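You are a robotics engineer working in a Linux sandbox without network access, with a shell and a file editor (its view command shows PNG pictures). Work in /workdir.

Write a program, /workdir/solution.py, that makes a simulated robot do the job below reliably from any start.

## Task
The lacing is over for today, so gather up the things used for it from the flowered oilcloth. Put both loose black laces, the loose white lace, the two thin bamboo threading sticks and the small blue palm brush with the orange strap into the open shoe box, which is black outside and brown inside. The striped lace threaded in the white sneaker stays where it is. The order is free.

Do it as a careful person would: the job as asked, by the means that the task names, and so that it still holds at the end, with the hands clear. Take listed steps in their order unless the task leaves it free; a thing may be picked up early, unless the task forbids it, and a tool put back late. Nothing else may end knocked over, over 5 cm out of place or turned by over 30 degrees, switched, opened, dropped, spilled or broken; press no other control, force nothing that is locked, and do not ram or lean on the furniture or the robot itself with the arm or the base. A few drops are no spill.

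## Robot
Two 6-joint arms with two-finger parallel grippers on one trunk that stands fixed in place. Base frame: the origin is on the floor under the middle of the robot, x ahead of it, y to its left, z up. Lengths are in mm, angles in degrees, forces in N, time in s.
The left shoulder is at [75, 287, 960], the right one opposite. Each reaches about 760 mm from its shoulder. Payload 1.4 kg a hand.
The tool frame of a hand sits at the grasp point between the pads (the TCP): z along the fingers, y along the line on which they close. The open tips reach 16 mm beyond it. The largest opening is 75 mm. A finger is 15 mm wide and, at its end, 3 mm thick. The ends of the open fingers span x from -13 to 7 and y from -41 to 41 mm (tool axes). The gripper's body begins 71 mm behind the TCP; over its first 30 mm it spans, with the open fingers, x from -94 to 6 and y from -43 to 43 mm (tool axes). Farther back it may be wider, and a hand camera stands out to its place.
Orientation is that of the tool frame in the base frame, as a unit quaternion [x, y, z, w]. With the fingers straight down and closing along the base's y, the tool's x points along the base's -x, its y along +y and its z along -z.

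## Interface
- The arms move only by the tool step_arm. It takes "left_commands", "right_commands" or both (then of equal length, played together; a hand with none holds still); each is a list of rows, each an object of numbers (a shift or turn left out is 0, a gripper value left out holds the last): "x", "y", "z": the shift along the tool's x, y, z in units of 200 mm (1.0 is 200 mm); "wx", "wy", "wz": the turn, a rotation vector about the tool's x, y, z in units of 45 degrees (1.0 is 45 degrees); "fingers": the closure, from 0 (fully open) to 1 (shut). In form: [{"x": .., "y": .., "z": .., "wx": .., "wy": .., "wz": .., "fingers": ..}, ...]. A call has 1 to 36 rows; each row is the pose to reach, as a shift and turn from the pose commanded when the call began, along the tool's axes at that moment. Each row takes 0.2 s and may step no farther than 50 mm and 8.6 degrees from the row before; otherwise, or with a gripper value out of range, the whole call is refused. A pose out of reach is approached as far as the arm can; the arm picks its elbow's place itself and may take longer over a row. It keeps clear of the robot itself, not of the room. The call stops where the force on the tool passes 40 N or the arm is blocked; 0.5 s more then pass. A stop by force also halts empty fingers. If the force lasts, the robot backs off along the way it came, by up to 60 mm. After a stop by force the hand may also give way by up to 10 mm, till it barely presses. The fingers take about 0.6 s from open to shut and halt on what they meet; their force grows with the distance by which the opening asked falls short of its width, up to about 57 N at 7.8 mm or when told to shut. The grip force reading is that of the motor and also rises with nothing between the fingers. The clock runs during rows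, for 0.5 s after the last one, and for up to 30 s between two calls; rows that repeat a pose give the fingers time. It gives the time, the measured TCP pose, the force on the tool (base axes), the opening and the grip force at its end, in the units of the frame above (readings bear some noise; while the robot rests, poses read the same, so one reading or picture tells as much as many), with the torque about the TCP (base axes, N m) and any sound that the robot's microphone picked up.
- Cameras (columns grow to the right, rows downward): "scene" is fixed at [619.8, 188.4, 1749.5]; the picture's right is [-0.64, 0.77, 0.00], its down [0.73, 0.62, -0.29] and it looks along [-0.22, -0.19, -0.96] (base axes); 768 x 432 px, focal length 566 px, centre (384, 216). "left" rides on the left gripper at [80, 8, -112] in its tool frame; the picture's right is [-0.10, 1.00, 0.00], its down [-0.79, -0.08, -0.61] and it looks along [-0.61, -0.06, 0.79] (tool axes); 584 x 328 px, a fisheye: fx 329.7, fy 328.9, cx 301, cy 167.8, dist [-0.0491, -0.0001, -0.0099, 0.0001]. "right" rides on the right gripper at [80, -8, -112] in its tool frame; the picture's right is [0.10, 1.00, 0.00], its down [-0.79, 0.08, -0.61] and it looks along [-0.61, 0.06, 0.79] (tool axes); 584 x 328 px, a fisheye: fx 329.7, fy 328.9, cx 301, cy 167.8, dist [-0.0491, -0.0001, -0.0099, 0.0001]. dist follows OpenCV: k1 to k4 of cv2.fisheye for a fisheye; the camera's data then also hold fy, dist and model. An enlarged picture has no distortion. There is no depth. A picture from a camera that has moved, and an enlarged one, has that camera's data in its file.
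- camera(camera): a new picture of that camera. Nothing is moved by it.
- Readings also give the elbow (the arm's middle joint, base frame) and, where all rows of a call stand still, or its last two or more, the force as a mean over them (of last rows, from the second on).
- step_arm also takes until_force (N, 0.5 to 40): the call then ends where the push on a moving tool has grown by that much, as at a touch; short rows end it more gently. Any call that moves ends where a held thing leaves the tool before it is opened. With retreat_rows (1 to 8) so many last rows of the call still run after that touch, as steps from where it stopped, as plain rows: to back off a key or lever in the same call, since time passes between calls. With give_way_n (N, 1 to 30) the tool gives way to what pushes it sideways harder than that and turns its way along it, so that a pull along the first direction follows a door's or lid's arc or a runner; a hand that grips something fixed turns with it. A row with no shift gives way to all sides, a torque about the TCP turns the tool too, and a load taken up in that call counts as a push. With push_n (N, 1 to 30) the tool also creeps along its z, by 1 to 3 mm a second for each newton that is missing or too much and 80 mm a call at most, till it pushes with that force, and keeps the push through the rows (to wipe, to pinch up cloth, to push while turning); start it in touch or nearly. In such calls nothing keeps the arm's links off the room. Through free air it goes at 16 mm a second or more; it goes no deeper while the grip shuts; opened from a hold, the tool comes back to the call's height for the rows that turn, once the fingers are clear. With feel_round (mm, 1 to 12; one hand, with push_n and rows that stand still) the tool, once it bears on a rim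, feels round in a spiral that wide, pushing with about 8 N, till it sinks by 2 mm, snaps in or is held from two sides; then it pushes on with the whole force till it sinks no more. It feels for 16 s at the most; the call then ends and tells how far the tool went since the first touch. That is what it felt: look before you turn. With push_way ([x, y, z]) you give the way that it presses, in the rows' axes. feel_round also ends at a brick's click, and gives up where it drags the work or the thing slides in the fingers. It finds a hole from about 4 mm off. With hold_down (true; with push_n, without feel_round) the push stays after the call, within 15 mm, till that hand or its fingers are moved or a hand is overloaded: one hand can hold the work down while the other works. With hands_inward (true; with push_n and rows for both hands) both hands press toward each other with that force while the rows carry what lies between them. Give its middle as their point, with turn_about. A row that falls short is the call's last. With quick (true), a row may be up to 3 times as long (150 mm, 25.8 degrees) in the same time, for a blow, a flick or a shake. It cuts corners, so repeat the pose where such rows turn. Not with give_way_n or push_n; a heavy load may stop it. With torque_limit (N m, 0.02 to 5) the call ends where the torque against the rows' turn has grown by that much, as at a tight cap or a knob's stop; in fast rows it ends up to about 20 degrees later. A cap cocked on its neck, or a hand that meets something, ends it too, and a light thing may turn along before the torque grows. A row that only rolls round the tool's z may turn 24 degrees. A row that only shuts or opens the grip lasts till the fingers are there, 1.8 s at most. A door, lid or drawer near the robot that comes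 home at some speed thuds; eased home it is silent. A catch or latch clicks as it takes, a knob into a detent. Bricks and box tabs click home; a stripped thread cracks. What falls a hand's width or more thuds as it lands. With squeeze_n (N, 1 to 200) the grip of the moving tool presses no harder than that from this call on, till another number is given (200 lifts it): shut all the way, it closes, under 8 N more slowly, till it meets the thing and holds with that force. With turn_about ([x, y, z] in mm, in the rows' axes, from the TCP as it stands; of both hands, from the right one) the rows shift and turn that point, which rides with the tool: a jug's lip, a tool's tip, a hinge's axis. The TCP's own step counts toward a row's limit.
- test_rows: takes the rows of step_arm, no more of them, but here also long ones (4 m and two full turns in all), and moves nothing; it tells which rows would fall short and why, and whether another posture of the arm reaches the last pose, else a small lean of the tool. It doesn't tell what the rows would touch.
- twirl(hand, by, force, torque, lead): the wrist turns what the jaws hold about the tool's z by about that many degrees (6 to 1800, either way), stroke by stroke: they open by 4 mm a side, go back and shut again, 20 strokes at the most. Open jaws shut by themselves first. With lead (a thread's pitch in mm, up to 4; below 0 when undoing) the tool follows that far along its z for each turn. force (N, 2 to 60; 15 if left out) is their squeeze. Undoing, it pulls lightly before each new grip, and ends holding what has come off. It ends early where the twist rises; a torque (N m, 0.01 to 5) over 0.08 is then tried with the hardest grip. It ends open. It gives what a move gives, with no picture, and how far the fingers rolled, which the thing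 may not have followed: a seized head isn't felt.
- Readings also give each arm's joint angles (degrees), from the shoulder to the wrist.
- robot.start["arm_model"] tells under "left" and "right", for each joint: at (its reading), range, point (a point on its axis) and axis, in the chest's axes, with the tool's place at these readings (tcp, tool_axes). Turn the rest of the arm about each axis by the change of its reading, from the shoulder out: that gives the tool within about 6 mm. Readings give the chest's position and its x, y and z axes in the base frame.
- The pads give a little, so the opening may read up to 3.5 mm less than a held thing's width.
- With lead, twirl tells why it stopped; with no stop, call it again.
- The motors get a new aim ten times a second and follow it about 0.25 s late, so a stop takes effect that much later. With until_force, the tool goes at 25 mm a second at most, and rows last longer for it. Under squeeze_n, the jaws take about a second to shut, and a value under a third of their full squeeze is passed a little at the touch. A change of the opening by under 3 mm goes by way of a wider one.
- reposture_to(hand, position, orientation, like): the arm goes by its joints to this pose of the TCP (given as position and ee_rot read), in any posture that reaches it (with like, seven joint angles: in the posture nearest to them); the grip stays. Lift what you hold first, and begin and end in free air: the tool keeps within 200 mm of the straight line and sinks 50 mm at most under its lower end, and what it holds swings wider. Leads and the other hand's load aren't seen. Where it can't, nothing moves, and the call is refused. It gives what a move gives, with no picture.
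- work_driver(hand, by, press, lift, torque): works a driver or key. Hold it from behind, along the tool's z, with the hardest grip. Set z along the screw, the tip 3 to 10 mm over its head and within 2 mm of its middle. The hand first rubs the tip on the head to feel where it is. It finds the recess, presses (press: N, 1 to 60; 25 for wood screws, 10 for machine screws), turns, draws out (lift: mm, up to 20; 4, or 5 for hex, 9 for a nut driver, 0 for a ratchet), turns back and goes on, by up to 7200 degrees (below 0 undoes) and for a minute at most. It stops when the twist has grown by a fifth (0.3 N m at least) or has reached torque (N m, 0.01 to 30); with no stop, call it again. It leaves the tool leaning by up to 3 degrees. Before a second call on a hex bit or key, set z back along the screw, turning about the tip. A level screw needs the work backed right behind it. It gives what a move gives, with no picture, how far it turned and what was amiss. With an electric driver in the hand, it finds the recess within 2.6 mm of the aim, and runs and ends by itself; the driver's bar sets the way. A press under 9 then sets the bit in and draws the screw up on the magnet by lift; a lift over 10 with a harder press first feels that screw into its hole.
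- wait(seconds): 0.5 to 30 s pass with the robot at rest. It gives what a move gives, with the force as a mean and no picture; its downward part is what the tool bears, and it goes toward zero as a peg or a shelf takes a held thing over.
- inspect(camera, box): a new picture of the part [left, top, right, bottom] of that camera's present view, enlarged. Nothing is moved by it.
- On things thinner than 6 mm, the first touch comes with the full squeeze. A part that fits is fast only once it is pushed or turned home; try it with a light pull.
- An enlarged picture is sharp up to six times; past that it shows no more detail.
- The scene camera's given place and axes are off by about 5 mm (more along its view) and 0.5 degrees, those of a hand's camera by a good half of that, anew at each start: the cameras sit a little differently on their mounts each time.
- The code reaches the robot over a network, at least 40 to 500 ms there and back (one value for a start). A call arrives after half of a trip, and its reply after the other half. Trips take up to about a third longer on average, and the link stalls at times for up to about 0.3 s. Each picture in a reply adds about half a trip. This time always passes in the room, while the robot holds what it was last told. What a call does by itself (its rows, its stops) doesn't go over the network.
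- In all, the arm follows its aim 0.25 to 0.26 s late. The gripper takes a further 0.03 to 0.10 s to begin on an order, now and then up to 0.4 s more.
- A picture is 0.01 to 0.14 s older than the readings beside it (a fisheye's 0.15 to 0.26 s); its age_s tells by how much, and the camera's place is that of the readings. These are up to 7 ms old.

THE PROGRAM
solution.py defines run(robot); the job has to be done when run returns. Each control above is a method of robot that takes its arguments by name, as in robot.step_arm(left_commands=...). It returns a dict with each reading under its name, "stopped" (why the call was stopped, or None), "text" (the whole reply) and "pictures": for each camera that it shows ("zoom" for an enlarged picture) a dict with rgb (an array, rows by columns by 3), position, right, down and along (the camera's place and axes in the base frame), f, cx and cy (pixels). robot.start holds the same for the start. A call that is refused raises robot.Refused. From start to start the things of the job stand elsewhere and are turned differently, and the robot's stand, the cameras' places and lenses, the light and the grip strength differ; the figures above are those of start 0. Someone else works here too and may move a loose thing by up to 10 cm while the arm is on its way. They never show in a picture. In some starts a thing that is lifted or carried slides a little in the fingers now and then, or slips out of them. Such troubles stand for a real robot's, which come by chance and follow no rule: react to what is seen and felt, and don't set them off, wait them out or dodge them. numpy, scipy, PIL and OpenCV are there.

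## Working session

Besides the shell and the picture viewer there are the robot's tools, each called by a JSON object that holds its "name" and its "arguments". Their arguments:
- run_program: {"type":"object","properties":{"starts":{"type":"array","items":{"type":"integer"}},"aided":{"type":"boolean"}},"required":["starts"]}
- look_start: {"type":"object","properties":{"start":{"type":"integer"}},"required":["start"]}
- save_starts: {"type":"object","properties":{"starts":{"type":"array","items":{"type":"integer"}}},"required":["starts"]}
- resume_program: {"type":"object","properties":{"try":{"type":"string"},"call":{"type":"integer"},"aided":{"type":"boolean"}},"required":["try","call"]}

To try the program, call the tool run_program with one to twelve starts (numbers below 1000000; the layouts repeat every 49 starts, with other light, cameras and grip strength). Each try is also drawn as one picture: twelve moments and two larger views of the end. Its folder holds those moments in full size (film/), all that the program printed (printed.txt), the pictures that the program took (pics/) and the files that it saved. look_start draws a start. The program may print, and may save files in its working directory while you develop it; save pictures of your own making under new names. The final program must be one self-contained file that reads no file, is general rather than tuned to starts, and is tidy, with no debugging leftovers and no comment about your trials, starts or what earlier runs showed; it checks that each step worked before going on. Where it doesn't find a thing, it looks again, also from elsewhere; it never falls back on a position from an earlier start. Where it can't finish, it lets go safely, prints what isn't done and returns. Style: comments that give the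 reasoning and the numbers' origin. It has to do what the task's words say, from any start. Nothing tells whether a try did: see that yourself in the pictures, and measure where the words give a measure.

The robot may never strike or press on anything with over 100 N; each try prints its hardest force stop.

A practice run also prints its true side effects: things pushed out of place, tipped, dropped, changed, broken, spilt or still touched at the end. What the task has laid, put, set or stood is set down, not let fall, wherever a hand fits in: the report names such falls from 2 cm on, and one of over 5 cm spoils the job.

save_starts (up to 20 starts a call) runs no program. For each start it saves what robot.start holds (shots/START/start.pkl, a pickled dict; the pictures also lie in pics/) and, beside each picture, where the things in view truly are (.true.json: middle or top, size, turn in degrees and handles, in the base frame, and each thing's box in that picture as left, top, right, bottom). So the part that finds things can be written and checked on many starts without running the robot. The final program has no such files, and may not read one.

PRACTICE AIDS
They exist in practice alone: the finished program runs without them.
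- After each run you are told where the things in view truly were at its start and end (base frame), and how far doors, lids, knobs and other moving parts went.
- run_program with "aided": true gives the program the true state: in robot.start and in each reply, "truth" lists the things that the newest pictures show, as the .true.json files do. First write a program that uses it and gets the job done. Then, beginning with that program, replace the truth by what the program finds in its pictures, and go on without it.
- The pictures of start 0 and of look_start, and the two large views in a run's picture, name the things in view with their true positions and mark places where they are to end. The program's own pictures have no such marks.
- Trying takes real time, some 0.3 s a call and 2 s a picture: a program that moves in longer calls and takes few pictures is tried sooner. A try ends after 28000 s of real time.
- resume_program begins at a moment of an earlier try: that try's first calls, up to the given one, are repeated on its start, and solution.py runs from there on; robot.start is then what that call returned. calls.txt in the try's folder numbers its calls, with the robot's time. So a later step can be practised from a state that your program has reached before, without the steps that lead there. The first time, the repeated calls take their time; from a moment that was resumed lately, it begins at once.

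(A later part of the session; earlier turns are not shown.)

```bash
cd /workdir && cat src/e_hand.py src/f_plans.py
```

```text
# ---------------------------------------------------------------- the hands

def block(low, high, spacing=14):
    """Points along the edges of a block."""
    ticks = [np.linspace(a, b, int((b - a) / spacing) + 2) for a, b in zip(low, high)]
    points = np.stack(combinations(*ticks), -1)
    return points[(np.isclose(points, low) | np.isclose(points, high)).sum(1) >= 2]


def finger_outline(gap, side):
    """A finger in the tool frame, measured in pictures of it: a wedge that is flat toward the camera."""
    rings = [(z, -5 - 0.85 * (16 - z), 3 + 0.2 * (16 - z)) for z in range(16, -5, -4)]
    rings += [(-18, -35, 14), (-32, -50, 22), (-45, -72, 29), (-52, -94, 29), (-63, -94, 29)]
    return np.array([(x, side * (gap / 2 + y), z) for z, back, thick in rings
                     for x in (7, (7 + back) / 2, back) for y in (0, thick)], float)


def hand_outline(gap):
    """Points on the fingers, their rail, the motor, the camera on its stalk, and the wrist."""
    turn = heading(np.arange(0, 360, 30))
    rounds = [at_height(turn * radius + (-44, 0), z)
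              for radius, z in ((30, -100), (30, -120), (50, -140), (72, -160), (72, -190))]
    return np.concatenate([finger_outline(gap, -1), finger_outline(gap, 1), block((-94, -44, -85), (6, 44, -63)),
                           block((-94, -16, -108), (-72, 16, -85)), block((-15, -13, -127), (70, 13, -117)),
                           block((70, -25, -136), (102, 25, -106)), *rounds])


def carry_points(points, tips, axes):
    """Points of the tool frame in the base frame, for one pose or many."""
    return tips[..., None, :] + (points - TIP) @ np.swapaxes(axes, -1, -2)


def tip_drop(axes, gap):
    """How far the lowest corner of the fingertips, which are 12 x 3 mm, lies below their middle."""
    return 6 * np.abs(axes[..., 2, 0]) + (gap / 2 + 3) * np.abs(axes[..., 2, 1])


def wrist_axes(angles):
    """The tool's axes for rows of an arm's bearing, pitch, swing and roll."""
    bearings = Rotation.from_rotvec(angles[:, :1] * UP, degrees=True)
    return (bearings * Rotation.from_euler("YXZ", angles[:, 1:], degrees=True)).as_matrix() @ DOWN


class Hand:
    """One arm. Poses are given as the place of the fingertips and the tool's axes, both in the map."""

    ZOOM = [110, 0, 490, 190]  # the part of its camera's view from the cloth below it to the fingertips

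    def __init__(self, robot, side):
        self.robot, self.side = robot, side
        self.sign = 1 if side == "left" else -1
        self.error, self.located = np.zeros(6), None  # of the readings; and the pose in which it was found
        self.read(robot.start)
        self.aim = (self.tcp, self.tool)
        self.asked, self.gripping = min(self.gap, OPENING), False  # the opening that the fingers were last told

        model = robot.start["arm_model"][side]
        base, shoulder, _, elbow, wrist, swing, _ = np.array(model["point"]) + robot.start["chest position"]
        tool, tcp = np.array(model["tool_axes"]), np.array(model["tcp"]) + robot.start["chest position"]
        normal = np.cross(model["axis"][5], model["axis"][1])
        drop = abs((swing - wrist) @ normal)
        self.base = base[:2]
        self.shoulder = (np.linalg.norm(shoulder[:2] - base[:2]), shoulder[2])
        self.links = (np.linalg.norm(elbow - shoulder), np.linalg.norm(wrist - elbow), drop)
        self.hub = tool @ (wrist + normal * ((swing - wrist) @ normal) - tcp)  # where the last two axes meet
        upper, fore = elbow - shoulder, wrist - elbow
        self.elbow_zero = model["at"][3] - np.degrees(np.arccos(upper @ fore / self.links[0] / self.links[1]))
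        self.ranges = np.array(model["range"])[[1, 3, 4, 6]]

    def read(self, reply):
        self.tcp = np.array(reply[self.side + "_position"], float)
        self.tool = Rotation.from_quat(reply[self.side + "_ee_rot"]).as_matrix()
        self.gap, self.force = reply[self.side + "_finger_gap"], reply[self.side + "_force"]

    def skew(self):
        return Rotation.from_rotvec(self.error[3:], degrees=True).as_matrix()

    @property
    def axes(self):
        return self.skew() @ self.tool

    @property
    def tips(self):
        return self.tcp + self.error[:3] + self.axes @ TIP

    def near(self, pose):
        """Whether the hand has only gone up or down since it had this pose as read, which leaves its error alone."""
        return (pose is not None and np.linalg.norm((self.tcp - pose[0])[:2]) < 30
                and Rotation.from_matrix(self.tool @ pose[1].T).magnitude() < np.radians(8))

    def as_read(self, tips, axes):
        """What the readings will say when the hand truly has this pose."""
        return tips - axes @ TIP - self.error[:3], self.skew().T @ axes

    def posture(self, tcp, tool):
        """For poses as read: the arm's angles (bearing, pitch, swing, roll) and the room to its joints' ends."""
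        hub = tcp + tool @ self.hub
        toward = hub[..., :2] - self.base
        turn = bearing(toward)
        local = Rotation.from_rotvec(-turn[..., None] * UP, degrees=True) * Rotation.from_matrix(tool @ DOWN)
        back, swing, roll = local.as_euler("YXZ", degrees=True).T
        upper, fore, drop = self.links
        out = np.linalg.norm(toward, axis=-1) + drop * np.sin(np.radians(back)) - self.shoulder[0]
        high = hub[..., 2] + drop * np.cos(np.radians(back)) - self.shoulder[1]
        bend = np.arccos(np.clip((out ** 2 + high ** 2 - upper ** 2 - fore ** 2) / (2 * upper * fore), -1, 1))
        shoulder = np.degrees(np.arctan2(out, high) - np.arctan2(fore * np.sin(bend), upper + fore * np.cos(bend)))
        elbow = np.degrees(bend) + self.elbow_zero
        joints = np.stack([shoulder, elbow, 180 + back - shoulder - elbow, roll], -1)
        room = np.minimum(joints - self.ranges[:, 0], self.ranges[:, 1] - joints).min(-1)
        # Corrections need 20 mm of spare reach, which takes an elbow bent by 32 degrees; that counts as 5.
        room = np.minimum(room, np.interp(np.degrees(bend), [0, 18, 32, 90], [-15, 3, 5, 60]))
        room = np.minimum(room, 65 - np.abs(swing))  # a wider swing locks the wrist
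        # The robot keeps the camera, the fingers' drive and the wrist off the plate that bears the arms.
        wrist = at_height(self.base + (out + self.shoulder[0])[..., None] * heading(turn), high + self.shoulder[1])
        for centre, radius in ((tcp + tool @ CAMERA, 30), (tcp + tool @ [-50, 0, -54], 68), (wrist, 62)):
            room = np.minimum(room, np.linalg.norm(np.maximum(centre[..., ::2] - PLATE, 0), axis=-1) - radius)
        return np.stack([turn, back, swing, roll], -1), room

    def room(self, tips, axes):
        return self.posture(*self.as_read(tips, axes))[1]

    def play(self, poses, gaps=None, **options):
        """Run through poses as read, one a row; a stop by force, a block or a slip is a Setback."""
        gaps = np.full(len(poses), self.asked) if gaps is None else gaps
        for first in range(0, len(poses), 36):
            part, (start, axes) = poses[first:first + 36], self.aim
            rows = [np.r_[(tcp - start) @ axes / 200, Rotation.from_matrix(axes.T @ tool).as_rotvec(degrees=True) / 45,
                          1 - gap / OPENING] for (tcp, tool), gap in zip(part, gaps[first:])]
            rows = [dict(zip(("x", "y", "z", "wx", "wy", "wz", "fingers"), map(float, row))) for row in rows]
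            try:
                reply = self.robot.step_arm(**{self.side + "_commands": rows}, **options)
            except self.robot.Refused as refusal:
                raise Setback(f"the {self.side} arm refused a move: {refusal}") from None
            self.read(reply)
            # After a stop, or at the end of its reach, the arm's next rows count from where it is.
            at_limit = "out of reach" in reply["text"]
            self.aim = (self.tcp, self.tool) if reply["stopped"] or at_limit else part[-1]
            if reply["stopped"] or np.linalg.norm(self.tcp - part[-1][0]) > (15 if at_limit else 35):
                raise Setback(f"the {self.side} arm stopped: {reply['stopped'] or 'short of its goal'}")

    def path(self, start, end, step):
        """Rows between two poses as read: straight for the TCP, while the wrist's angles change evenly."""
        (first, first_room), (last, last_room) = self.posture(*start), self.posture(*end)
        share = np.linspace(0, 1, 41)[:, None]
        places, angles = start[0] + share * (end[0] - start[0]), first + share * (last - first)
        # Where the wrist would come to its end midway, the fingers pitch outward by as much as it takes.
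        options = angles[:, None] - np.arange(0, 31)[:, None] * [0, 1, 0, 0]
        room = self.posture(np.repeat(places, 31, 0), wrist_axes(options.reshape(-1, 4)))[1].reshape(-1, 31)
        angles = options[np.arange(41), np.minimum(room, min(first_room, last_room, 4) - 0.5).argmax(1)]
        # Easing in and out peaks at 1.57 times the mean pace; a row may turn 8.6 degrees.
        rows = np.maximum(np.linalg.norm(np.diff(places, axis=0), axis=1) / step, np.abs(np.diff(angles, axis=0)).sum(1) / 8)
        rows = np.r_[0, np.cumsum(rows + 1e-6)]
        moments = rows[-1] * (0.5 - 0.5 * np.cos(np.linspace(0, np.pi, int(1.57 * rows[-1]) + 2)[1:]))
        poses = np.array([np.interp(moments, rows, values) for values in np.c_[places, angles].T]).T
        return list(zip(poses[:, :3], wrist_axes(poses[:, 3:])))

    def move(self, *poses, step=45):
        """Go through the poses, and rest a row so that a picture taken next is not older than the move."""
        rows = [self.aim]
        for pose in poses:
            rows += self.path(rows[-1], self.as_read(*pose), step)
        self.play(rows[1:] + rows[-1:])

    def eased(self, tips, axes):
        """This pose, pitched away from the shoulder as far as needed: high up, the wrist can't point straight down."""
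        hinge = at_height(heading(bearing(tips[:2] - self.base) - 90), 0)
        turned = Rotation.from_rotvec(np.arange(0, 61, 2)[:, None] * hinge, degrees=True).as_matrix() @ axes
        return tips, turned[np.minimum(self.room(tips, turned), 4).argmax()]

    def highest(self, place, axes, height):
        """The eased pose over this place at that height, or as near below it as the arm reaches."""
        poses = [self.eased(at_height(place, z), axes) for z in np.arange(height, CLEAR, -20)]
        return next((pose for pose in poses if self.room(*pose) > 3), poses[-1])

    def nudge(self, shift):
        self.play(self.path(self.aim, (self.aim[0] + shift, self.aim[1]), 5))

    def settle(self, tips, axes, within):
        """Get there by the readings: the joints' friction leaves the arm up to 8 mm off, so aim beyond by as much.

        The height may stay 5 mm off, as turning back upward only winds up the friction.
        """
        tcp, tool = self.as_read(tips, axes)
        for _ in range(7):
            shift, turn = tcp - self.tcp, tool @ self.tool.T
            shift[2] *= abs(shift[2]) > 5
            if np.linalg.norm(shift) < within and Rotation.from_matrix(turn).magnitude() < np.radians(1.5):
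                return
            self.play(self.path(self.aim, (self.aim[0] + shift, turn @ self.aim[1]), 20))
            if np.linalg.norm(self.aim[0] - self.tcp) > 24:
                raise Setback(f"something is in the {self.side} hand's way")

    def sink(self, tips, force=4):
        """Go down to this place of the fingertips; True if the hand met something first.

        Friction alone holds the arm back now and then, and shows as about 4 N. So it takes both signs to tell
        a touch: the arm stays put, and the force is higher than that, clearly so or for two steps. A tilted
        hand gives way at the wrist with little force, but falls behind by more than friction's 12 mm.
        """
        start, stuck, lag = self.tcp[2], 0, 0.0
        while self.tips[2] > tips[2]:
            before, going = self.tcp[2], self.tcp[2] < start - 3
            # Steering sideways while the fingers rest on something would drag it.
            self.nudge(at_height(0.5 * (tips - self.tips)[:2] * (stuck == 0 and lag < 5), -2.5))
            stuck = stuck + 1 if before - self.tcp[2] < 1 else 0
            lag = max(lag + 2.5 - (before - self.tcp[2]), 0) * going
            if lag > 14 or stuck >= (1 if self.force[2] > 8 else 2 if going and self.force[2] > force else 9):
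                return True
        return False

    def ease_off(self):
        """Lift until the fingers are just free: pressed on the box's floor, they would drag it as they open."""
        start = self.tcp[2]
        for _ in range(8):
            if self.tcp[2] < start + 1.5:
                self.nudge(3 * UP)

    def lowest(self):
        """The height of the lower fingertip."""
        return self.tips[2] - tip_drop(self.axes, self.gap)

    def open_to(self, gap):
        """The first row lasts until the fingers are there, and the second lets the thing come to rest."""
        self.asked, self.gripping = gap, False
        self.play([self.aim] * 2, squeeze_n=200)

    def grip(self, squeeze, press=0.0):
        """Shut the fingers; the last 12 mm go in steps, so that a thin thing is met gently.

        Strands that give way between them stop the call as a slip does, so it is repeated. Whatever
        happened, it is the opening that tells whether something is held.
        """
        for _ in range(3):
            gaps = np.minimum([12, 8, 4, 0, 0], self.asked)
            self.asked, self.gripping = 0.0, True
            with suppress(Setback):
                self.play([(self.aim[0] - press * UP, self.aim[1])] * len(gaps), gaps, squeeze_n=squeeze)
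                return

    def holds(self):
        """Shut on nothing, the opening reads 0; on a stick or a single strand it reads over 2."""
        return self.gripping and self.gap > 0.8

    def rise(self, height):
        """Straight up, the fingers first in their own attitude until they are above the rim."""
        place, axes = self.tips[:2], self.axes
        heights = [z for z in (min(CLEAR, height), height) if z > self.tips[2] + 5]
        if heights:
            self.move(*(self.eased(at_height(place, z), axes) for z in sorted(set(heights))), step=20)

    def travel(self, tips, axes, height=TRAVEL, step=45):
        """Up, across above the box's rim, and down to this pose."""
        self.rise(height)
        self.move(self.eased(at_height(tips[:2], max(height, tips[2])), axes), (tips, axes), step=step)

    def park(self):
        """Beside the table's near corner, where the arm hides nothing from the scene camera."""
        place = np.array([190.0, 430.0 * self.sign, 1000.0])
        if np.linalg.norm(self.tips - place) > 40:
            self.travel(place, tool_axes(45 * self.sign, 10))
            # Here the arm rests within 6 mm of its command. Any more is an error in the tally of that
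            # command, which a stop or a shortfall has left behind.
            if np.linalg.norm(self.tcp - self.aim[0]) > 8:
                self.aim = (self.tcp, self.tool)

    def picture(self):
        """The hand's view, without the part that its own fingers and their rail cover."""
        picture = Picture(self.robot.inspect(camera=self.side, box=self.ZOOM)["pictures"]["zoom"])
        for part in (finger_outline(self.gap, -1), finger_outline(self.gap, 1), block((-94, -70, -75), (7, 70, -55))):
            covered = hull_mask(picture.project(self.tcp + part @ self.tool.T), picture.usable.shape)
            picture.usable &= ~grow(covered, 12)
        return picture


# ---------------------------------------------------------------- choosing poses

class Plan:
    def __init__(self, hand, tips, yaw, pitch, lean, gap, cost):
        self.hand, self.tips, self.gap, self.cost = hand, tips, gap, cost
        self.yaw, self.pitch, self.lean = yaw, pitch, lean
        self.axes = tool_axes(yaw, pitch, lean)
        self.floor = tips[2] + tip_drop(self.axes, gap)  # where the tips' middle is when their lowest corner touches

    def at(self, height):
        return at_height(self.tips[:2], height), self.axes


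def cheapest(hands, tips, angles, gaps, cost, fits=None, shifts=(0,)):
    """The cheapest of the poses that a hand reaches, also from above and with the shifts, and that fits.

    Each joint keeps 5 degrees to its end, as the readings may prove that far off.
    """
    plans, order = [], np.argsort(cost, kind="stable")
    order = order[np.isfinite(cost[order])]
    for hand in hands:
        for first in range(0, len(order), 400):
            part = order[first:first + 400]
            axes = tool_axes(*angles[part].T)
            above = at_height(tips[part, :2], np.maximum(tips[part, 2], CLEAR))
            good = np.all([hand.room(place + shift, axes) > 5 for place in (tips[part], above) for shift in shifts], 0)
            if fits and good.any():
                good[good] = fits(part[good], axes[good])
            if good.any():
                best = part[good.argmax()]
                plans.append(Plan(hand, tips[best], *angles[best], gaps[best], cost[best]))
                break
    return min(plans, key=lambda plan: plan.cost, default=None)


def plan_grasp(hands, box, thing, grips, failed=()):
    """The most upright way to one of the grips that keeps the hand from the box, unlike those that failed."""
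    # After a miss, the hand leans no more than 7.5 degrees.
    most = min(thing.most_lean, 7.5) if failed else thing.most_lean
    row, flip, pitch, lean = combinations(np.arange(len(grips)), [0, 180], np.arange(-35, 41, 5),
                                          np.arange(-most, most + 1, 2.5))
    tips, yaw = at_height(grips[row, :2], thing.floor), grips[row, 2] + flip
    outlines = np.array([hand_outline(gap) for gap in grips[:, 3]])

    def fits(part, axes):
        return box.clearance(carry_points(outlines[row[part]], tips[part], axes), inside=False) > thing.margin

    cost = grips[row, 4] + 0.7 * np.abs(pitch) + 3 * np.abs(lean)
    for plan in failed:
        cost += 25 * (np.linalg.norm(tips - plan.tips, axis=1) < 10) * (np.abs(wrap(yaw - plan.yaw)) < 20)
    return cheapest(hands, tips, np.c_[yaw, pitch, lean], grips[row, 3], cost, fits)


def plan_rake(hands, box, table, thing):
    """How to draw a stick or the brush sideways to where it can be gripped; gives the plan and the shift.

    The shut fingers go in edgewise behind a stick, leant so that only their tips come near the wall.
    Behind the brush they stand 36 mm apart, so that it doesn't turn.
    """
    if isinstance(thing, Lace):
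        return None
    gap, turn, lead = (0.0, 0, 12.0) if isinstance(thing, Stick) else (36.0, 90, 18.0)
    outline = hand_outline(gap)
    outline = outline[outline[:, 2] < -10]
    for distance, side in zip(*combinations(np.arange(40, 161, 15), [90, -90])):
        way = heading(thing.yaw + side)
        shift, goal = distance * way, thing.middle + distance * way
        if box.outside(thing.points + shift).min() < 8 or sample(table, goal[None])[0] < 30:
            continue
        # A shift that is 12 mm short must do as well.
        if not plan_grasp(hands, box, thing, thing.grips(np.zeros(SHAPE)) + np.r_[shift - 12 * way, 0, 0, 0]):
            continue
        # The tips are 6 mm thick together, and may be 5 mm off. Where the gap is too narrow for that,
        # they nudge the box aside by the rest.
        behind = thing.width / 2 + np.clip(box.outside(thing.middle) - thing.width / 2 - 5, 10, lead)
        place = thing.middle - behind * way
        nudge = at_height(max(5 - box.outside(place), 0) * way, 0)
        flip, pitch, lean = combinations([0, 180], np.arange(-35, 51, 5), np.arange(-40, 41, 2.5))
        tips = np.tile(at_height(place, TABLE), (len(flip), 1))
        plan = cheapest(hands, tips, np.c_[thing.yaw + turn + flip, pitch, lean], np.full(len(flip), gap),
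                        np.abs(pitch) + (1 + gap / 10) * np.abs(lean),
                        lambda part, axes: box.clearance(carry_points(outline, tips[part] + nudge, axes), False) > 5,
                        shifts=(0, at_height(shift + behind * way, 0)))
        if plan:
            return plan, shift + (behind - thing.width / 2) * way
    return None


def plan_placing(grasp, box, table, thing, pile):
    """Where and how to lower the held thing into the box: level, clear of the walls, and beside the others."""
    # The pads turn what they grip square to them, so the lean of the grasp doesn't stay with it.
    load = at_height(thing.outline(grasp.tips[:2]), 0) @ tool_axes(grasp.yaw, grasp.pitch) + TIP
    turns = np.c_[tuple(combinations(box.yaw + np.arange(0, 360, 15), np.arange(-35, 41, 5), np.arange(-24, 25, 6)))]
    axes = tool_axes(*turns.T)
    heights = ((load - TIP) @ np.swapaxes(axes, 1, 2))[..., 2] * (0.1 if isinstance(thing, Lace) else 1)
    lift = np.maximum(-heights.min(1), tip_drop(axes, thing.release))
    fall = lift + heights.mean(1)
    turn_cost = 4 * fall + 0.5 * np.abs(turns[:, 1:]).sum(1) + 0.03 * np.abs(wrap(turns[:, 0] - grasp.yaw))
    # In an attitude that has failed, the camera may have seen too little cloth, or the wrist met its stop.
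    for plan in thing.placings:
        turn_cost += 60 * (np.abs(wrap(turns[:, 0] - plan.yaw)) < 40) * (np.abs(turns[:, 1] - plan.pitch) < 15)

    spots = np.c_[tuple(combinations(np.arange(-105, 106, 15), np.arange(-48, 49, 8)))]
    # A box that stands out over the table's edge would tip if the hand pressed on that part.
    inland = sample(table, box.place(spots))
    spot_cost = np.where(inland > 40, 0.4 * np.maximum(80 - inland, 0), np.inf)
    for points, bulk in pile:
        spot_cost += bulk * np.exp(-((spots[:, None] - points) ** 2).sum(2).min(1) / 35 ** 2)

    # What comes within 12 mm of the rim's height has to keep off the walls: by 8 mm, and better by 24.
    points = carry_points(np.r_[hand_outline(thing.release), load], at_height(np.zeros((len(axes), 2)), lift), axes)
    low = np.where(TABLE + WALL + points[..., 2:] < RIM + 12, points[..., :2] @ box.axes.T, 0)
    extent = np.maximum(low.max(1)[:, None] + spots, -low.min(1)[:, None] - spots)
    clearance = (BOX_HALF - WALL - extent).min(-1)
    turn, spot = np.nonzero((clearance > 8) & (fall < 18)[:, None])
    cost = turn_cost[turn] + spot_cost[spot] + 0.15 * np.maximum(24 - clearance[turn, spot], 0) ** 2
    tips = at_height(box.place(spots[spot]), TABLE + WALL + lift[turn])
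    return cheapest([grasp.hand], tips, turns[turn], np.full(len(turn), thing.release), cost)


def plan_view(hands, point, along, sees):
    """A pose from which the hand's camera looks at a point, with its picture's long side along a heading.

    `sees` tells for places of the camera whether the box leaves the point in sight from there.
    """
    angles = np.c_[tuple(combinations(np.arange(0, 360, 15), np.arange(-30, 46, 5), np.arange(-20, 21, 10)))]
    axes = tool_axes(*angles.T)
    sight = axes @ [-0.39, 0, 0.92]  # the middle of what the camera sees in front of the fingertips
    eye = point - (340 if point[2] < RIM else 270) * sight
    tips = eye + axes @ (TIP - CAMERA)
    cost = np.degrees(np.arccos(-sight[:, 2])) + 15 * np.abs(heading(angles[:, 0] - along)[:, 0])
    cost[~sees(eye[:, :2]) | (tips[:, 2] < TRAVEL) | (sight[:, 2] > -0.7)] = np.inf
    return cheapest(hands, tips, angles, np.full(len(cost), OPENING), cost)
```

```bash
cd /workdir && cat src/g_job.py; cat dev/x_log.py
```

```text
# ---------------------------------------------------------------- the job

class Job:
    KINDS = {WhiteLace: (1, find_white_laces), Brush: (1, find_brushes),
             BlackLace: (2, find_black_laces), Stick: (2, find_sticks)}

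    def __init__(self, robot):
        self.robot = robot
        self.hands = [Hand(robot, side) for side in ("left", "right")]
        self.missing = {kind: count for kind, (count, _) in self.KINDS.items()}
        self.searches = dict.fromkeys(self.KINDS, 0)  # those that found nothing
        self.failed = []  # the thing and the plan of each try that did not work
        self.pile = []  # for each thing set down: its points in the box's own axes, and its bulk
        self.box = self.cloth = self.table = self.sneaker = self.spared = self.pattern = self.unseen = self.rim = None
        self.things, self.rim_in_doubt = [], False

    # ---- looking

    def scene_tiles(self):
        """The work area in pictures enlarged 2.8 times, which gives 1.5 pixels a millimetre."""
        scene = Picture(self.robot.start["pictures"]["scene"])
        rows, columns = scene.usable.shape
        area = at_height([[220, -420], [220, 420], [800, 420], [800, -420]], TABLE)
        area = hull_mask(scene.project(area), (rows, columns))
        lefts, tops = combinations(np.linspace(0, columns - 272, 3), np.linspace(0, rows - 153, 3))
        boxes = [[left, top, left + 272, top + 153] for left, top in zip(map(int, lefts), map(int, tops))
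                 if area[top:top + 153, left:left + 272].mean() > 0.03]
        return [Picture(self.robot.inspect(camera="scene", box=box)["pictures"]["zoom"]) for box in boxes]

    def adopt(self, box):
        """The box looks the same when turned half round; the pile's places need it to keep its heading."""
        self.box = Box(box.centre, self.box.yaw + wrap(box.yaw - self.box.yaw, 180)) if self.box else box

    def survey(self):
        """With both arms out of the way, map the cloth and find the box and what lies outside it."""
        for hand in self.hands:
            hand.park()
        tiles = self.scene_tiles()
        self.rim = stitch(tiles, RIM)
        box = RimView(self.rim).find_box()
        if box is None:
            raise Setback("the shoe box is not in sight")
        self.adopt(box)
        note('SURVEY box', self.box.centre, self.box.yaw)
        view = stitch(tiles, TABLE).without(box.hides(tiles[0].position))
        self.pattern = view.pattern()
        if self.cloth is None:
            self.cloth = find_cloth(view, box)
            self.table = ndimage.distance_transform_edt(self.cloth)  # how far it is to the nearest edge
            self.sneaker = find_sneaker(view.without(~self.cloth))
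            self.spared = sneaker_parts(view.without(~grow(self.cloth, 10)), self.sneaker)
        self.unseen = self.cloth & ~view.seen & (box.outside(GRID) > 0)
        self.things = self.find_things(tiles)

    def find_things(self, pictures):
        things = []
        for kind in (Brush, WhiteLace, BlackLace, Stick):
            find = self.KINDS[kind][1]
            # The sneaker's own lace and its white seams look like laces, and its row of eyelets like a stick.
            sneaker = self.spared | self.sneaker & issubclass(kind, Lace)
            # A stick may lie right at a wall's foot, so a strip of the wall stays in view for it.
            hidden = self.box.hides(pictures[0].position, -7 if kind is Stick else 3) | ~grow(self.cloth, 40)
            view = stitch(pictures, TABLE + kind.height).without(hidden | sneaker)
            # The brush's tufts make light and dark lines too, as do the gaps between the white lace's strands.
            for thing in things if issubclass(kind, Lace) else ():
                view = view.without(grow(thing.mask, 10 if isinstance(thing, Lace) else 5))
            things += [thing for thing in find(view) if sample(self.cloth, thing.middle[None])[0] > 0]
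        note('  things', [(t.name, t.middle, len(t.points), bool(t.whole), round(getattr(t,'length',0)), round(float(getattr(t,'score',0)),2)) for t in things])
        return things

    def look(self, hand):
        """A picture from the hand, and whether its place on the map could be found from it."""
        picture = hand.picture()
        error = locate(picture, hand.tcp, hand.error, self.pattern, self.box, hand.near(hand.located))
        if error is not None:
            hand.error, hand.located = error, (hand.tcp, hand.tool)
        note('  located', error, 'tips', hand.tips)
        return picture, error is not None

    def hover(self, hand, place, axes):
        """Locate the hand above a place, from higher up if it sees too little cloth, and bring it over the rim."""
        for height in (CLEAR, CLEAR + 50, CLEAR + 100):
            hand.move(hand.eased(at_height(place, height), axes), step=14)
            if self.look(hand)[1]:
                break
        else:
            raise Setback(f"the {hand.side} hand's camera does not find the cloth's print")
        hand.settle(at_height(place, CLEAR - 10), axes, within=2.5)

    def box_has_moved(self):
        """Look for the box past the arm, and take its new place if that fits clearly better than the old."""
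        view = RimView(Picture(self.robot.camera(camera="scene")["pictures"]["scene"]).top(RIM))
        box = view.find_box()
        note('  box', view.support(self.box), box and (view.support(box), box.centre - self.box.centre))
        # This coarser picture puts the box up to 4 mm from where the survey does.
        if box is None or self.box.outside(box.corners()).max() < 7 or view.support(box) < view.support(self.box) + 0.2:
            return False
        self.adopt(box)
        return True

    def failures(self, thing):
        """The plans that have failed on this thing since it lies where it does."""
        return [plan for tried, plan in self.failed
                if type(tried) is type(thing) and np.linalg.norm(tried.middle - thing.middle) < 30]

    def view(self, point, along, sees):
        """A located picture of this point from a hand, if there is a way to get one."""
        plan = plan_view(self.hands, point, along, sees)
        note('  view', point, along, plan and vars(plan))
        if plan is None:
            return None
        self.take_turn(plan.hand, OPENING)
        plan.hand.travel(plan.tips, plan.axes)
        picture, located = self.look(plan.hand)
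        return picture if located else None

    def find_tails(self):
        """The strands that hang over the rim."""
        tails = []
        for ends, outward in self.box.walls():
            places = strands_at_rim(self.rim, ends, outward)
            # Unless 10 mm of the wall's inner face show, strands on the floor seem to reach its edge too.
            face = (ends[0] - self.rim.eye[:2]) @ heading(outward) * (RIM - TABLE) / (self.rim.eye[2] - RIM)
            if len(places) and face < 10:
                picture = self.view(at_height((places[0] + places[-1]) / 2, RIM), outward + 90,
                                    lambda eye: (ends[0] - eye) @ heading(outward) > 90)
                if picture:
                    places = strands_at_rim(picture.top(RIM), ends, outward)
            for group in np.split(places, np.nonzero(np.linalg.norm(np.diff(places, axis=0), axis=1) > 10)[0] + 1):
                if len(group) > 1:
                    tails.append(Tail(group.mean(0), outward))
        note('  tails', [t.middle for t in tails])
        return tails

    def look_closely(self, kind, place, along):
        """The best of that kind which a hand's camera sees round this place."""
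        # The line of sight must pass the rim, a third of the way up, no nearer to the box than its foot is.
        least = np.clip(self.box.outside(place), 30, 60)
        picture = self.view(at_height(place, TABLE), along, lambda eye: self.box.outside((2 * place + eye) / 3) > least)
        found = [thing for thing in (self.find_things([picture]) if picture else [])
                 if isinstance(thing, kind) and len(self.failures(thing)) < 5]
        return max(found, key=lambda thing: (thing.whole, len(thing.points)), default=None)

    def search(self, kind):
        """Look with the hands where a part of it shows or where it was last, then wherever the scene camera sees least."""
        along, across = BOX_HALF + 25
        places = [(self.box.place(np.array([x, side * across])), self.box.yaw) for side in (-1, 1) for x in (-80, 80)]
        places += [(self.box.place(np.array([side * along, 0])), self.box.yaw + 90) for side in (-1, 1)]
        low, high = GRID[self.cloth].min(0), GRID[self.cloth].max(0)
        places += [(low + (high - low) * share, 0) for share in np.c_[tuple(combinations([0.2, 0.6], [0.12, 0.88]))]]
        # What hides behind a wall is the likeliest, so those strips count tenfold.
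        unseen = blur(self.unseen * np.where(self.box.outside(GRID) < 50, 1, 0.1), 25)
        places.sort(key=lambda view: -sample(unseen, view[0][None])[0])
        clues = [thing for thing in self.things + [tried for tried, _ in self.failed[-1:]] if isinstance(thing, kind)]
        for place, along in [(thing.middle, thing.yaw) for thing in clues] + places:
            if sample(grow(self.cloth, 15), place[None])[0] < 1 or self.box.outside(place) < 0:
                continue
            best = self.look_closely(kind, place, along)
            if best and not best.whole:
                best = self.look_closely(kind, best.middle, best.yaw) or best
            if best and (best.whole or best.length > best.enough):
                return best
        self.searches[kind] += 1
        return None

    def grasp_for(self, thing):
        # A thing found by a hand's camera may be in the survey's list as well.
        others = [other.mask for other in self.things
                  if type(other) is not type(thing) or (other.mask & grow(thing.mask, 4)).sum() < 0.3 * other.mask.sum()]
        others = np.any(others + [self.spared], 0)
        return plan_grasp(self.hands, self.box, thing, thing.grips(others), [plan for plan in self.failures(thing) if plan])

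    def next_thing(self):
        """What is to be fetched next; what was tried or sought in vain waits until the rest is in."""
        # A strand over the rim is fetched before anything is laid on its lace. Sticks and the brush can't shift it.
        if self.rim_in_doubt:
            tails = self.find_tails()
            self.missing[Tail], self.rim_in_doubt = len(tails), False
            for tail in tails:
                if len(self.failures(tail)) < 3:
                    return tail
        # Rigid things are best laid on the bare floor, so they go first where the fingers can't catch a lace.
        laces = grow(np.any([thing.mask & isinstance(thing, Lace) for thing in self.things] + [self.spared], 0), 22)
        for thing in self.things:
            if thing.whole and not (thing.mask & laces).any() and not self.failures(thing):
                grasp = self.grasp_for(thing)
                if grasp and grasp.cost < 40:
                    return thing
        for tries, searches in ((2, 1), (5, 2)):
            for kind in self.KINDS:
                seen = [thing for thing in self.things if isinstance(thing, kind) and thing.whole]
                fresh = [thing for thing in seen if len(self.failures(thing)) < tries]
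                if fresh:
                    return min(fresh, key=lambda thing: thing.middle[0])
                hidden = self.missing[kind] - (len(seen) if searches == 1 else 0)
                found = hidden > 0 and self.searches[kind] < searches and self.search(kind)
                if found:
                    return found
        return None

    # ---- handling

    def take_turn(self, hand, gap):
        """Only one arm is over the table at a time."""
        for other in self.hands:
            if other is not hand:
                other.park()
        hand.rise(TRAVEL)
        hand.asked, hand.gripping = gap, False

    def approach(self, plan, thing, aside=0.0):
        """Bring the fingertips to 20 mm over the grasp, locating the hand and checking the thing's place on the way.

        The hand keeps aside by the given shift.
        """
        hand, place = plan.hand, plan.tips[:2] + aside
        self.take_turn(hand, plan.gap)
        hand.travel(*hand.eased(at_height(place, TRAVEL), plan.axes))
        self.hover(hand, place, plan.axes)
        if self.box_has_moved():
            raise Setback("the box has been moved")
        for height in plan.floor + np.array([90, 50, 20]):
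            if height < CLEAR - 10:
                hand.settle(at_height(place, height), plan.axes, within=4)
                picture, _ = self.look(hand)
                view = picture.top(TABLE + thing.height).without(self.box.hides(picture.position))
                if not thing.lies_in(view, len(self.failures(thing))):
                    raise Setback(f"the {thing.name} has been moved")

    def come_down(self, plan, thing, aside=0.0):
        """Bring the fingertips onto the cloth."""
        hand = plan.hand
        self.approach(plan, thing, aside)
        hand.settle(*plan.at(plan.floor + 16), within=1.5)
        # The located fingertips meet the cloth within 7 mm of its height in the map.
        touched = hand.sink(plan.at(plan.floor - 14)[0])
        note('  down', touched, hand.tips, plan.tips, hand.lowest())
        if not touched or hand.lowest() > TABLE + 13:
            raise Setback(f"the fingers did not reach the cloth beside the {thing.name}")

    def come_alongside(self, plan, tail):
        """Bring the fingertips below the rim at 7 mm from their place, so that they can't land on it, and close in."""
        aside = 7 * heading(tail.outward)
        self.approach(plan, tail, aside)
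        plan.hand.sink(at_height(plan.tips[:2] + aside, plan.floor))
        plan.hand.settle(*plan.at(plan.floor), within=1.5)
        note('  alongside', plan.hand.tips, plan.tips)

    def rake(self, plan, shift, thing):
        """Draw a thing that no hand can grip where it lies; the next survey shows how far it came."""
        hand, way = plan.hand, shift / np.linalg.norm(shift)
        # Passing the rim, the tips stay 18 mm from the wall.
        self.come_down(plan, thing, max(18 - self.box.outside(plan.tips[:2]), 0) * way)
        goal = hand.tcp[:2] + shift
        # The sliding fingers trail by 15 mm, which a second stroke makes up. Aiming lower keeps them down.
        for _ in range(2):
            hand.nudge(at_height(goal - hand.tcp[:2], -2))
        note('  raked', hand.tips)
        hand.move((hand.tips + at_height(-4 * way, 40), hand.axes), step=15)

    def lower(self, plan, thing):
        """From above its place, lower the held thing until it is borne."""
        hand = plan.hand
        # 36 mm is above the brush, the tallest thing that may lie there.
        hand.move(plan.at(plan.tips[2] + 42), step=14)
        hand.settle(*plan.at(plan.tips[2] + 36), within=5)
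        # A touch taken for friction only presses a little harder, while the opposite lets the thing fall.
        touched = hand.sink(plan.tips + thing.rest * UP, force=6)
        if touched:
            hand.ease_off()
        note('  set', touched, hand.tips, plan.tips, hand.gap)

    def let_go(self, hand, gap):
        hand.open_to(gap)
        hand.move((hand.tips + 45 * UP, hand.axes), step=12)
        hand.rise(CLEAR)

    def carry_to_box(self, grasp, thing):
        """Lift the thing until it hangs above the rim, and bring it over its place; gives the plan for that."""
        hand, height = grasp.hand, CLEAR + thing.hang
        plan = plan_placing(grasp, self.box, self.table, thing, self.pile)
        note('  placing', plan and vars(plan))
        if plan is None:
            raise Setback(f"no way was found to lower the {thing.name} into the box")
        thing.placings.append(plan)
        hand.rise(height)
        if thing.trail:
            # From high over the box's middle, a trailing strand comes down inside the walls.
            hand.move(hand.highest(self.box.centre, plan.axes, RIM + thing.trail), step=26)
            note('  top', hand.tips)
        else:
            hand.move(hand.eased(*plan.at(height)), step=22)
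        self.hover(hand, plan.tips[:2], plan.axes)
        if self.box_has_moved():
            raise Setback("the box has been moved")
        return plan

    def deliver(self, grasp, thing):
        """Set the held thing down in the box. A springy lace may stay wedged between the open fingers."""
        hand = grasp.hand
        plan = self.carry_to_box(grasp, thing)
        if not hand.holds():
            raise Setback(f"the {thing.name} has slipped")
        for _ in range(3):
            self.lower(plan, thing)
            self.let_go(hand, thing.release)
            hand.grip(Lace.squeeze)
            if not hand.holds():
                self.missing[type(thing)] = max(self.missing[type(thing)] - 1, 0)
                turn = plan.yaw - grasp.yaw
                points = plan.tips[:2] + (thing.points[::20] - grasp.tips[:2]) @ heading(np.array([turn, turn + 90]))
                self.pile.append(((points - self.box.centre) @ self.box.axes.T, thing.bulk))
                return
        raise Setback(f"the {thing.name} sticks to the fingers")

    def put_back(self, grasp, thing):
        """Lay the held thing where it lay."""
        hand, height = grasp.hand, CLEAR + thing.hang
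        if thing.trail:
            hand.rise(height)
            hand.move(hand.highest(grasp.tips[:2], grasp.axes, RIM + thing.trail), step=26)
        hand.travel(*grasp.at(CLEAR), height=height, step=22)
        self.lower(grasp, thing)
        self.let_go(hand, grasp.gap)

    def put_down(self, grasp, thing):
        """The last resort: lower the held thing right where it is, until something bears it."""
        grasp.hand.sink(at_height(grasp.hand.tips[:2], TABLE))
        self.let_go(grasp.hand, thing.release)

    def put_in(self, grasp, thing):
        hand = grasp.hand
        if isinstance(thing, Tail):
            self.come_alongside(grasp, thing)
        else:
            self.come_down(grasp, thing)
        hand.grip(thing.squeeze, thing.press)
        if not thing.held[0] < hand.gap < thing.held[1]:
            hand.open_to(grasp.gap)
            raise Setback(f"the fingers missed the {thing.name}")
        # What is held is never let go in the air: if one way to set it down fails, the next is tried.
        for step in [self.deliver] * 4 + [self.put_back] * 2 + [self.put_down] * 2:
            try:
                step(grasp, thing)
                return step == self.deliver
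            except Setback as setback:
                if not hand.holds():
                    raise
                note('SETBACK held', setback)
        hand.open_to(thing.release)
        return False

    def fetch(self, thing):
        grasp, raking = self.grasp_for(thing), None
        # Beside a wall, what has twice not been gripped is drawn into the open too.
        if grasp is None or len(self.failures(thing)) in (2, 4) and self.box.outside(thing.middle) < 70:
            raking = plan_rake(self.hands, self.box, self.table, thing)
        note('FETCH', thing.name, thing.middle, grasp and vars(grasp), raking and (vars(raking[0]), raking[1]))
        # It counts as a failure until it has worked, and so does raking until the thing lies elsewhere.
        self.failed.append((thing, None if raking else grasp))
        self.rim_in_doubt |= isinstance(thing, Lace)
        self.missing[type(thing)] = max(self.missing[type(thing)], 1)
        if raking:
            self.rake(*raking, thing)
        elif grasp is None:
            raise Setback(f"no hand can get at the {thing.name}")
        elif self.put_in(grasp, thing):
            self.failed.pop()

    def run(self):
        # Six things, and three times as many rounds for those that are raked, moved or slip.
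        for _ in range(24):
            try:
                self.survey()
                thing = self.next_thing()
                if thing is None:
                    break
                self.fetch(thing)
            except Setback as setback:
                print(f"Trying again: {setback}.")
                note('SETBACK', setback)
        for hand in self.hands:
            try:
                hand.park()
            except Setback as setback:
                print(f"Not parked: {setback}.")


def run(robot):
    job = Job(robot)
    job.run()
    undone = [f"{count} x {kind.name}" for kind, count in job.missing.items() if count > 0]
    print("Not known to be in the box: " + ", ".join(undone) if undone else "All six things are in the box.")
import pickle as _pickle, traceback as _tb, builtins as _bi, re as _re
_inner_run=run
_LOG=open('trace.txt','w')
def _fmt(a):
    if isinstance(a,dict): return '{'+' '.join(f'{k}={_fmt(v)}' for k,v in a.items() if k!='axes')+'}'
    if isinstance(a,Hand): return a.side
    if isinstance(a,(list,tuple)): return '('+' '.join(_fmt(v) for v in a)+')'
    if isinstance(a,(float,np.floating)): return f'{a:.2f}'.rstrip('0').rstrip('.')
    return str(a)
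def note(*a):
    _bi.print(*[_fmt(x) for x in a],file=_LOG,flush=True)
_DUMP=[]
class _Spy:
    def __init__(s,robot): s._r=robot;s.start=robot.start;s.Refused=robot.Refused;s.n=0
    def __getattr__(s,name):
        f=getattr(s._r,name)
        def g(**kw):
            s.n+=1
            try: r=f(**kw)
            except s.Refused as e:
                note(s.n,name,'REFUSED',e);raise
            if name=='step_arm':
                side='left' if 'left_commands' in kw else 'right';rows=kw[side+'_commands'];l=rows[-1]
                extra=[t for t in r['text'].split('\n') if t.strip() and not t.startswith(('time','left_','right_','chest','stops so far','left joints allow','right joints allow'))]
                note('#',s.n,f"t={r['time']}",side[0],len(rows),'d',np.round([l['x']*200,l['y']*200,l['z']*200],1),'->',r[side+'_position'],'F',r[side+'_force'],'gap',r[side+'_finger_gap'],r[side+'_gripper_force'],{k:v for k,v in kw.items() if 'commands' not in k} or '')
                if extra or r['stopped']: note('!',s.n,r['stopped'] or '',extra or '')
            else: note('#',s.n,name,kw)
            return r
        return g
_look=Job.look
def _look2(self,hand):
    p,ok=_look(self,hand);_DUMP.append((self.robot.n,hand.side,p.position,p.axes,hand.tips,hand.axes,hand.gap,self.box.centre,self.box.yaw));return p,ok
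Job.look=_look2
_play=Hand.play
def _play2(self,poses,*a,**k):
    try: _play(self,poses,*a,**k)
    finally:
        if len(poses)>3: note('~',self.side[0],self.tcp-self.aim[0],Rotation.from_matrix(self.tool@self.aim[1].T).as_rotvec(degrees=True),'at',self.tcp)
Hand.play=_play2
_lies=Thing.lies_in
def _lies2(self,view,tries):
    place=self.mask&grow(view.seen,-6)
    note('  lies',self.name,round(place.sum()/self.mask.sum(),2),round(float(grow(self.shows(view),self.slack)[place].mean()),2) if place.any() else None,'eye',round(view.eye[2]))
    return _lies(self,view,tries)
Thing.lies_in=_lies2
def run(robot):
    np.set_printoptions(precision=1,suppress=True,linewidth=200)
    try: _inner_run(_Spy(robot))
    except Exception:
        note(_tb.format_exc());_bi.print('CRASH',_tb.format_exc()[-300:])
    _pickle.dump(_DUMP,open('dump.pkl','wb'))
```

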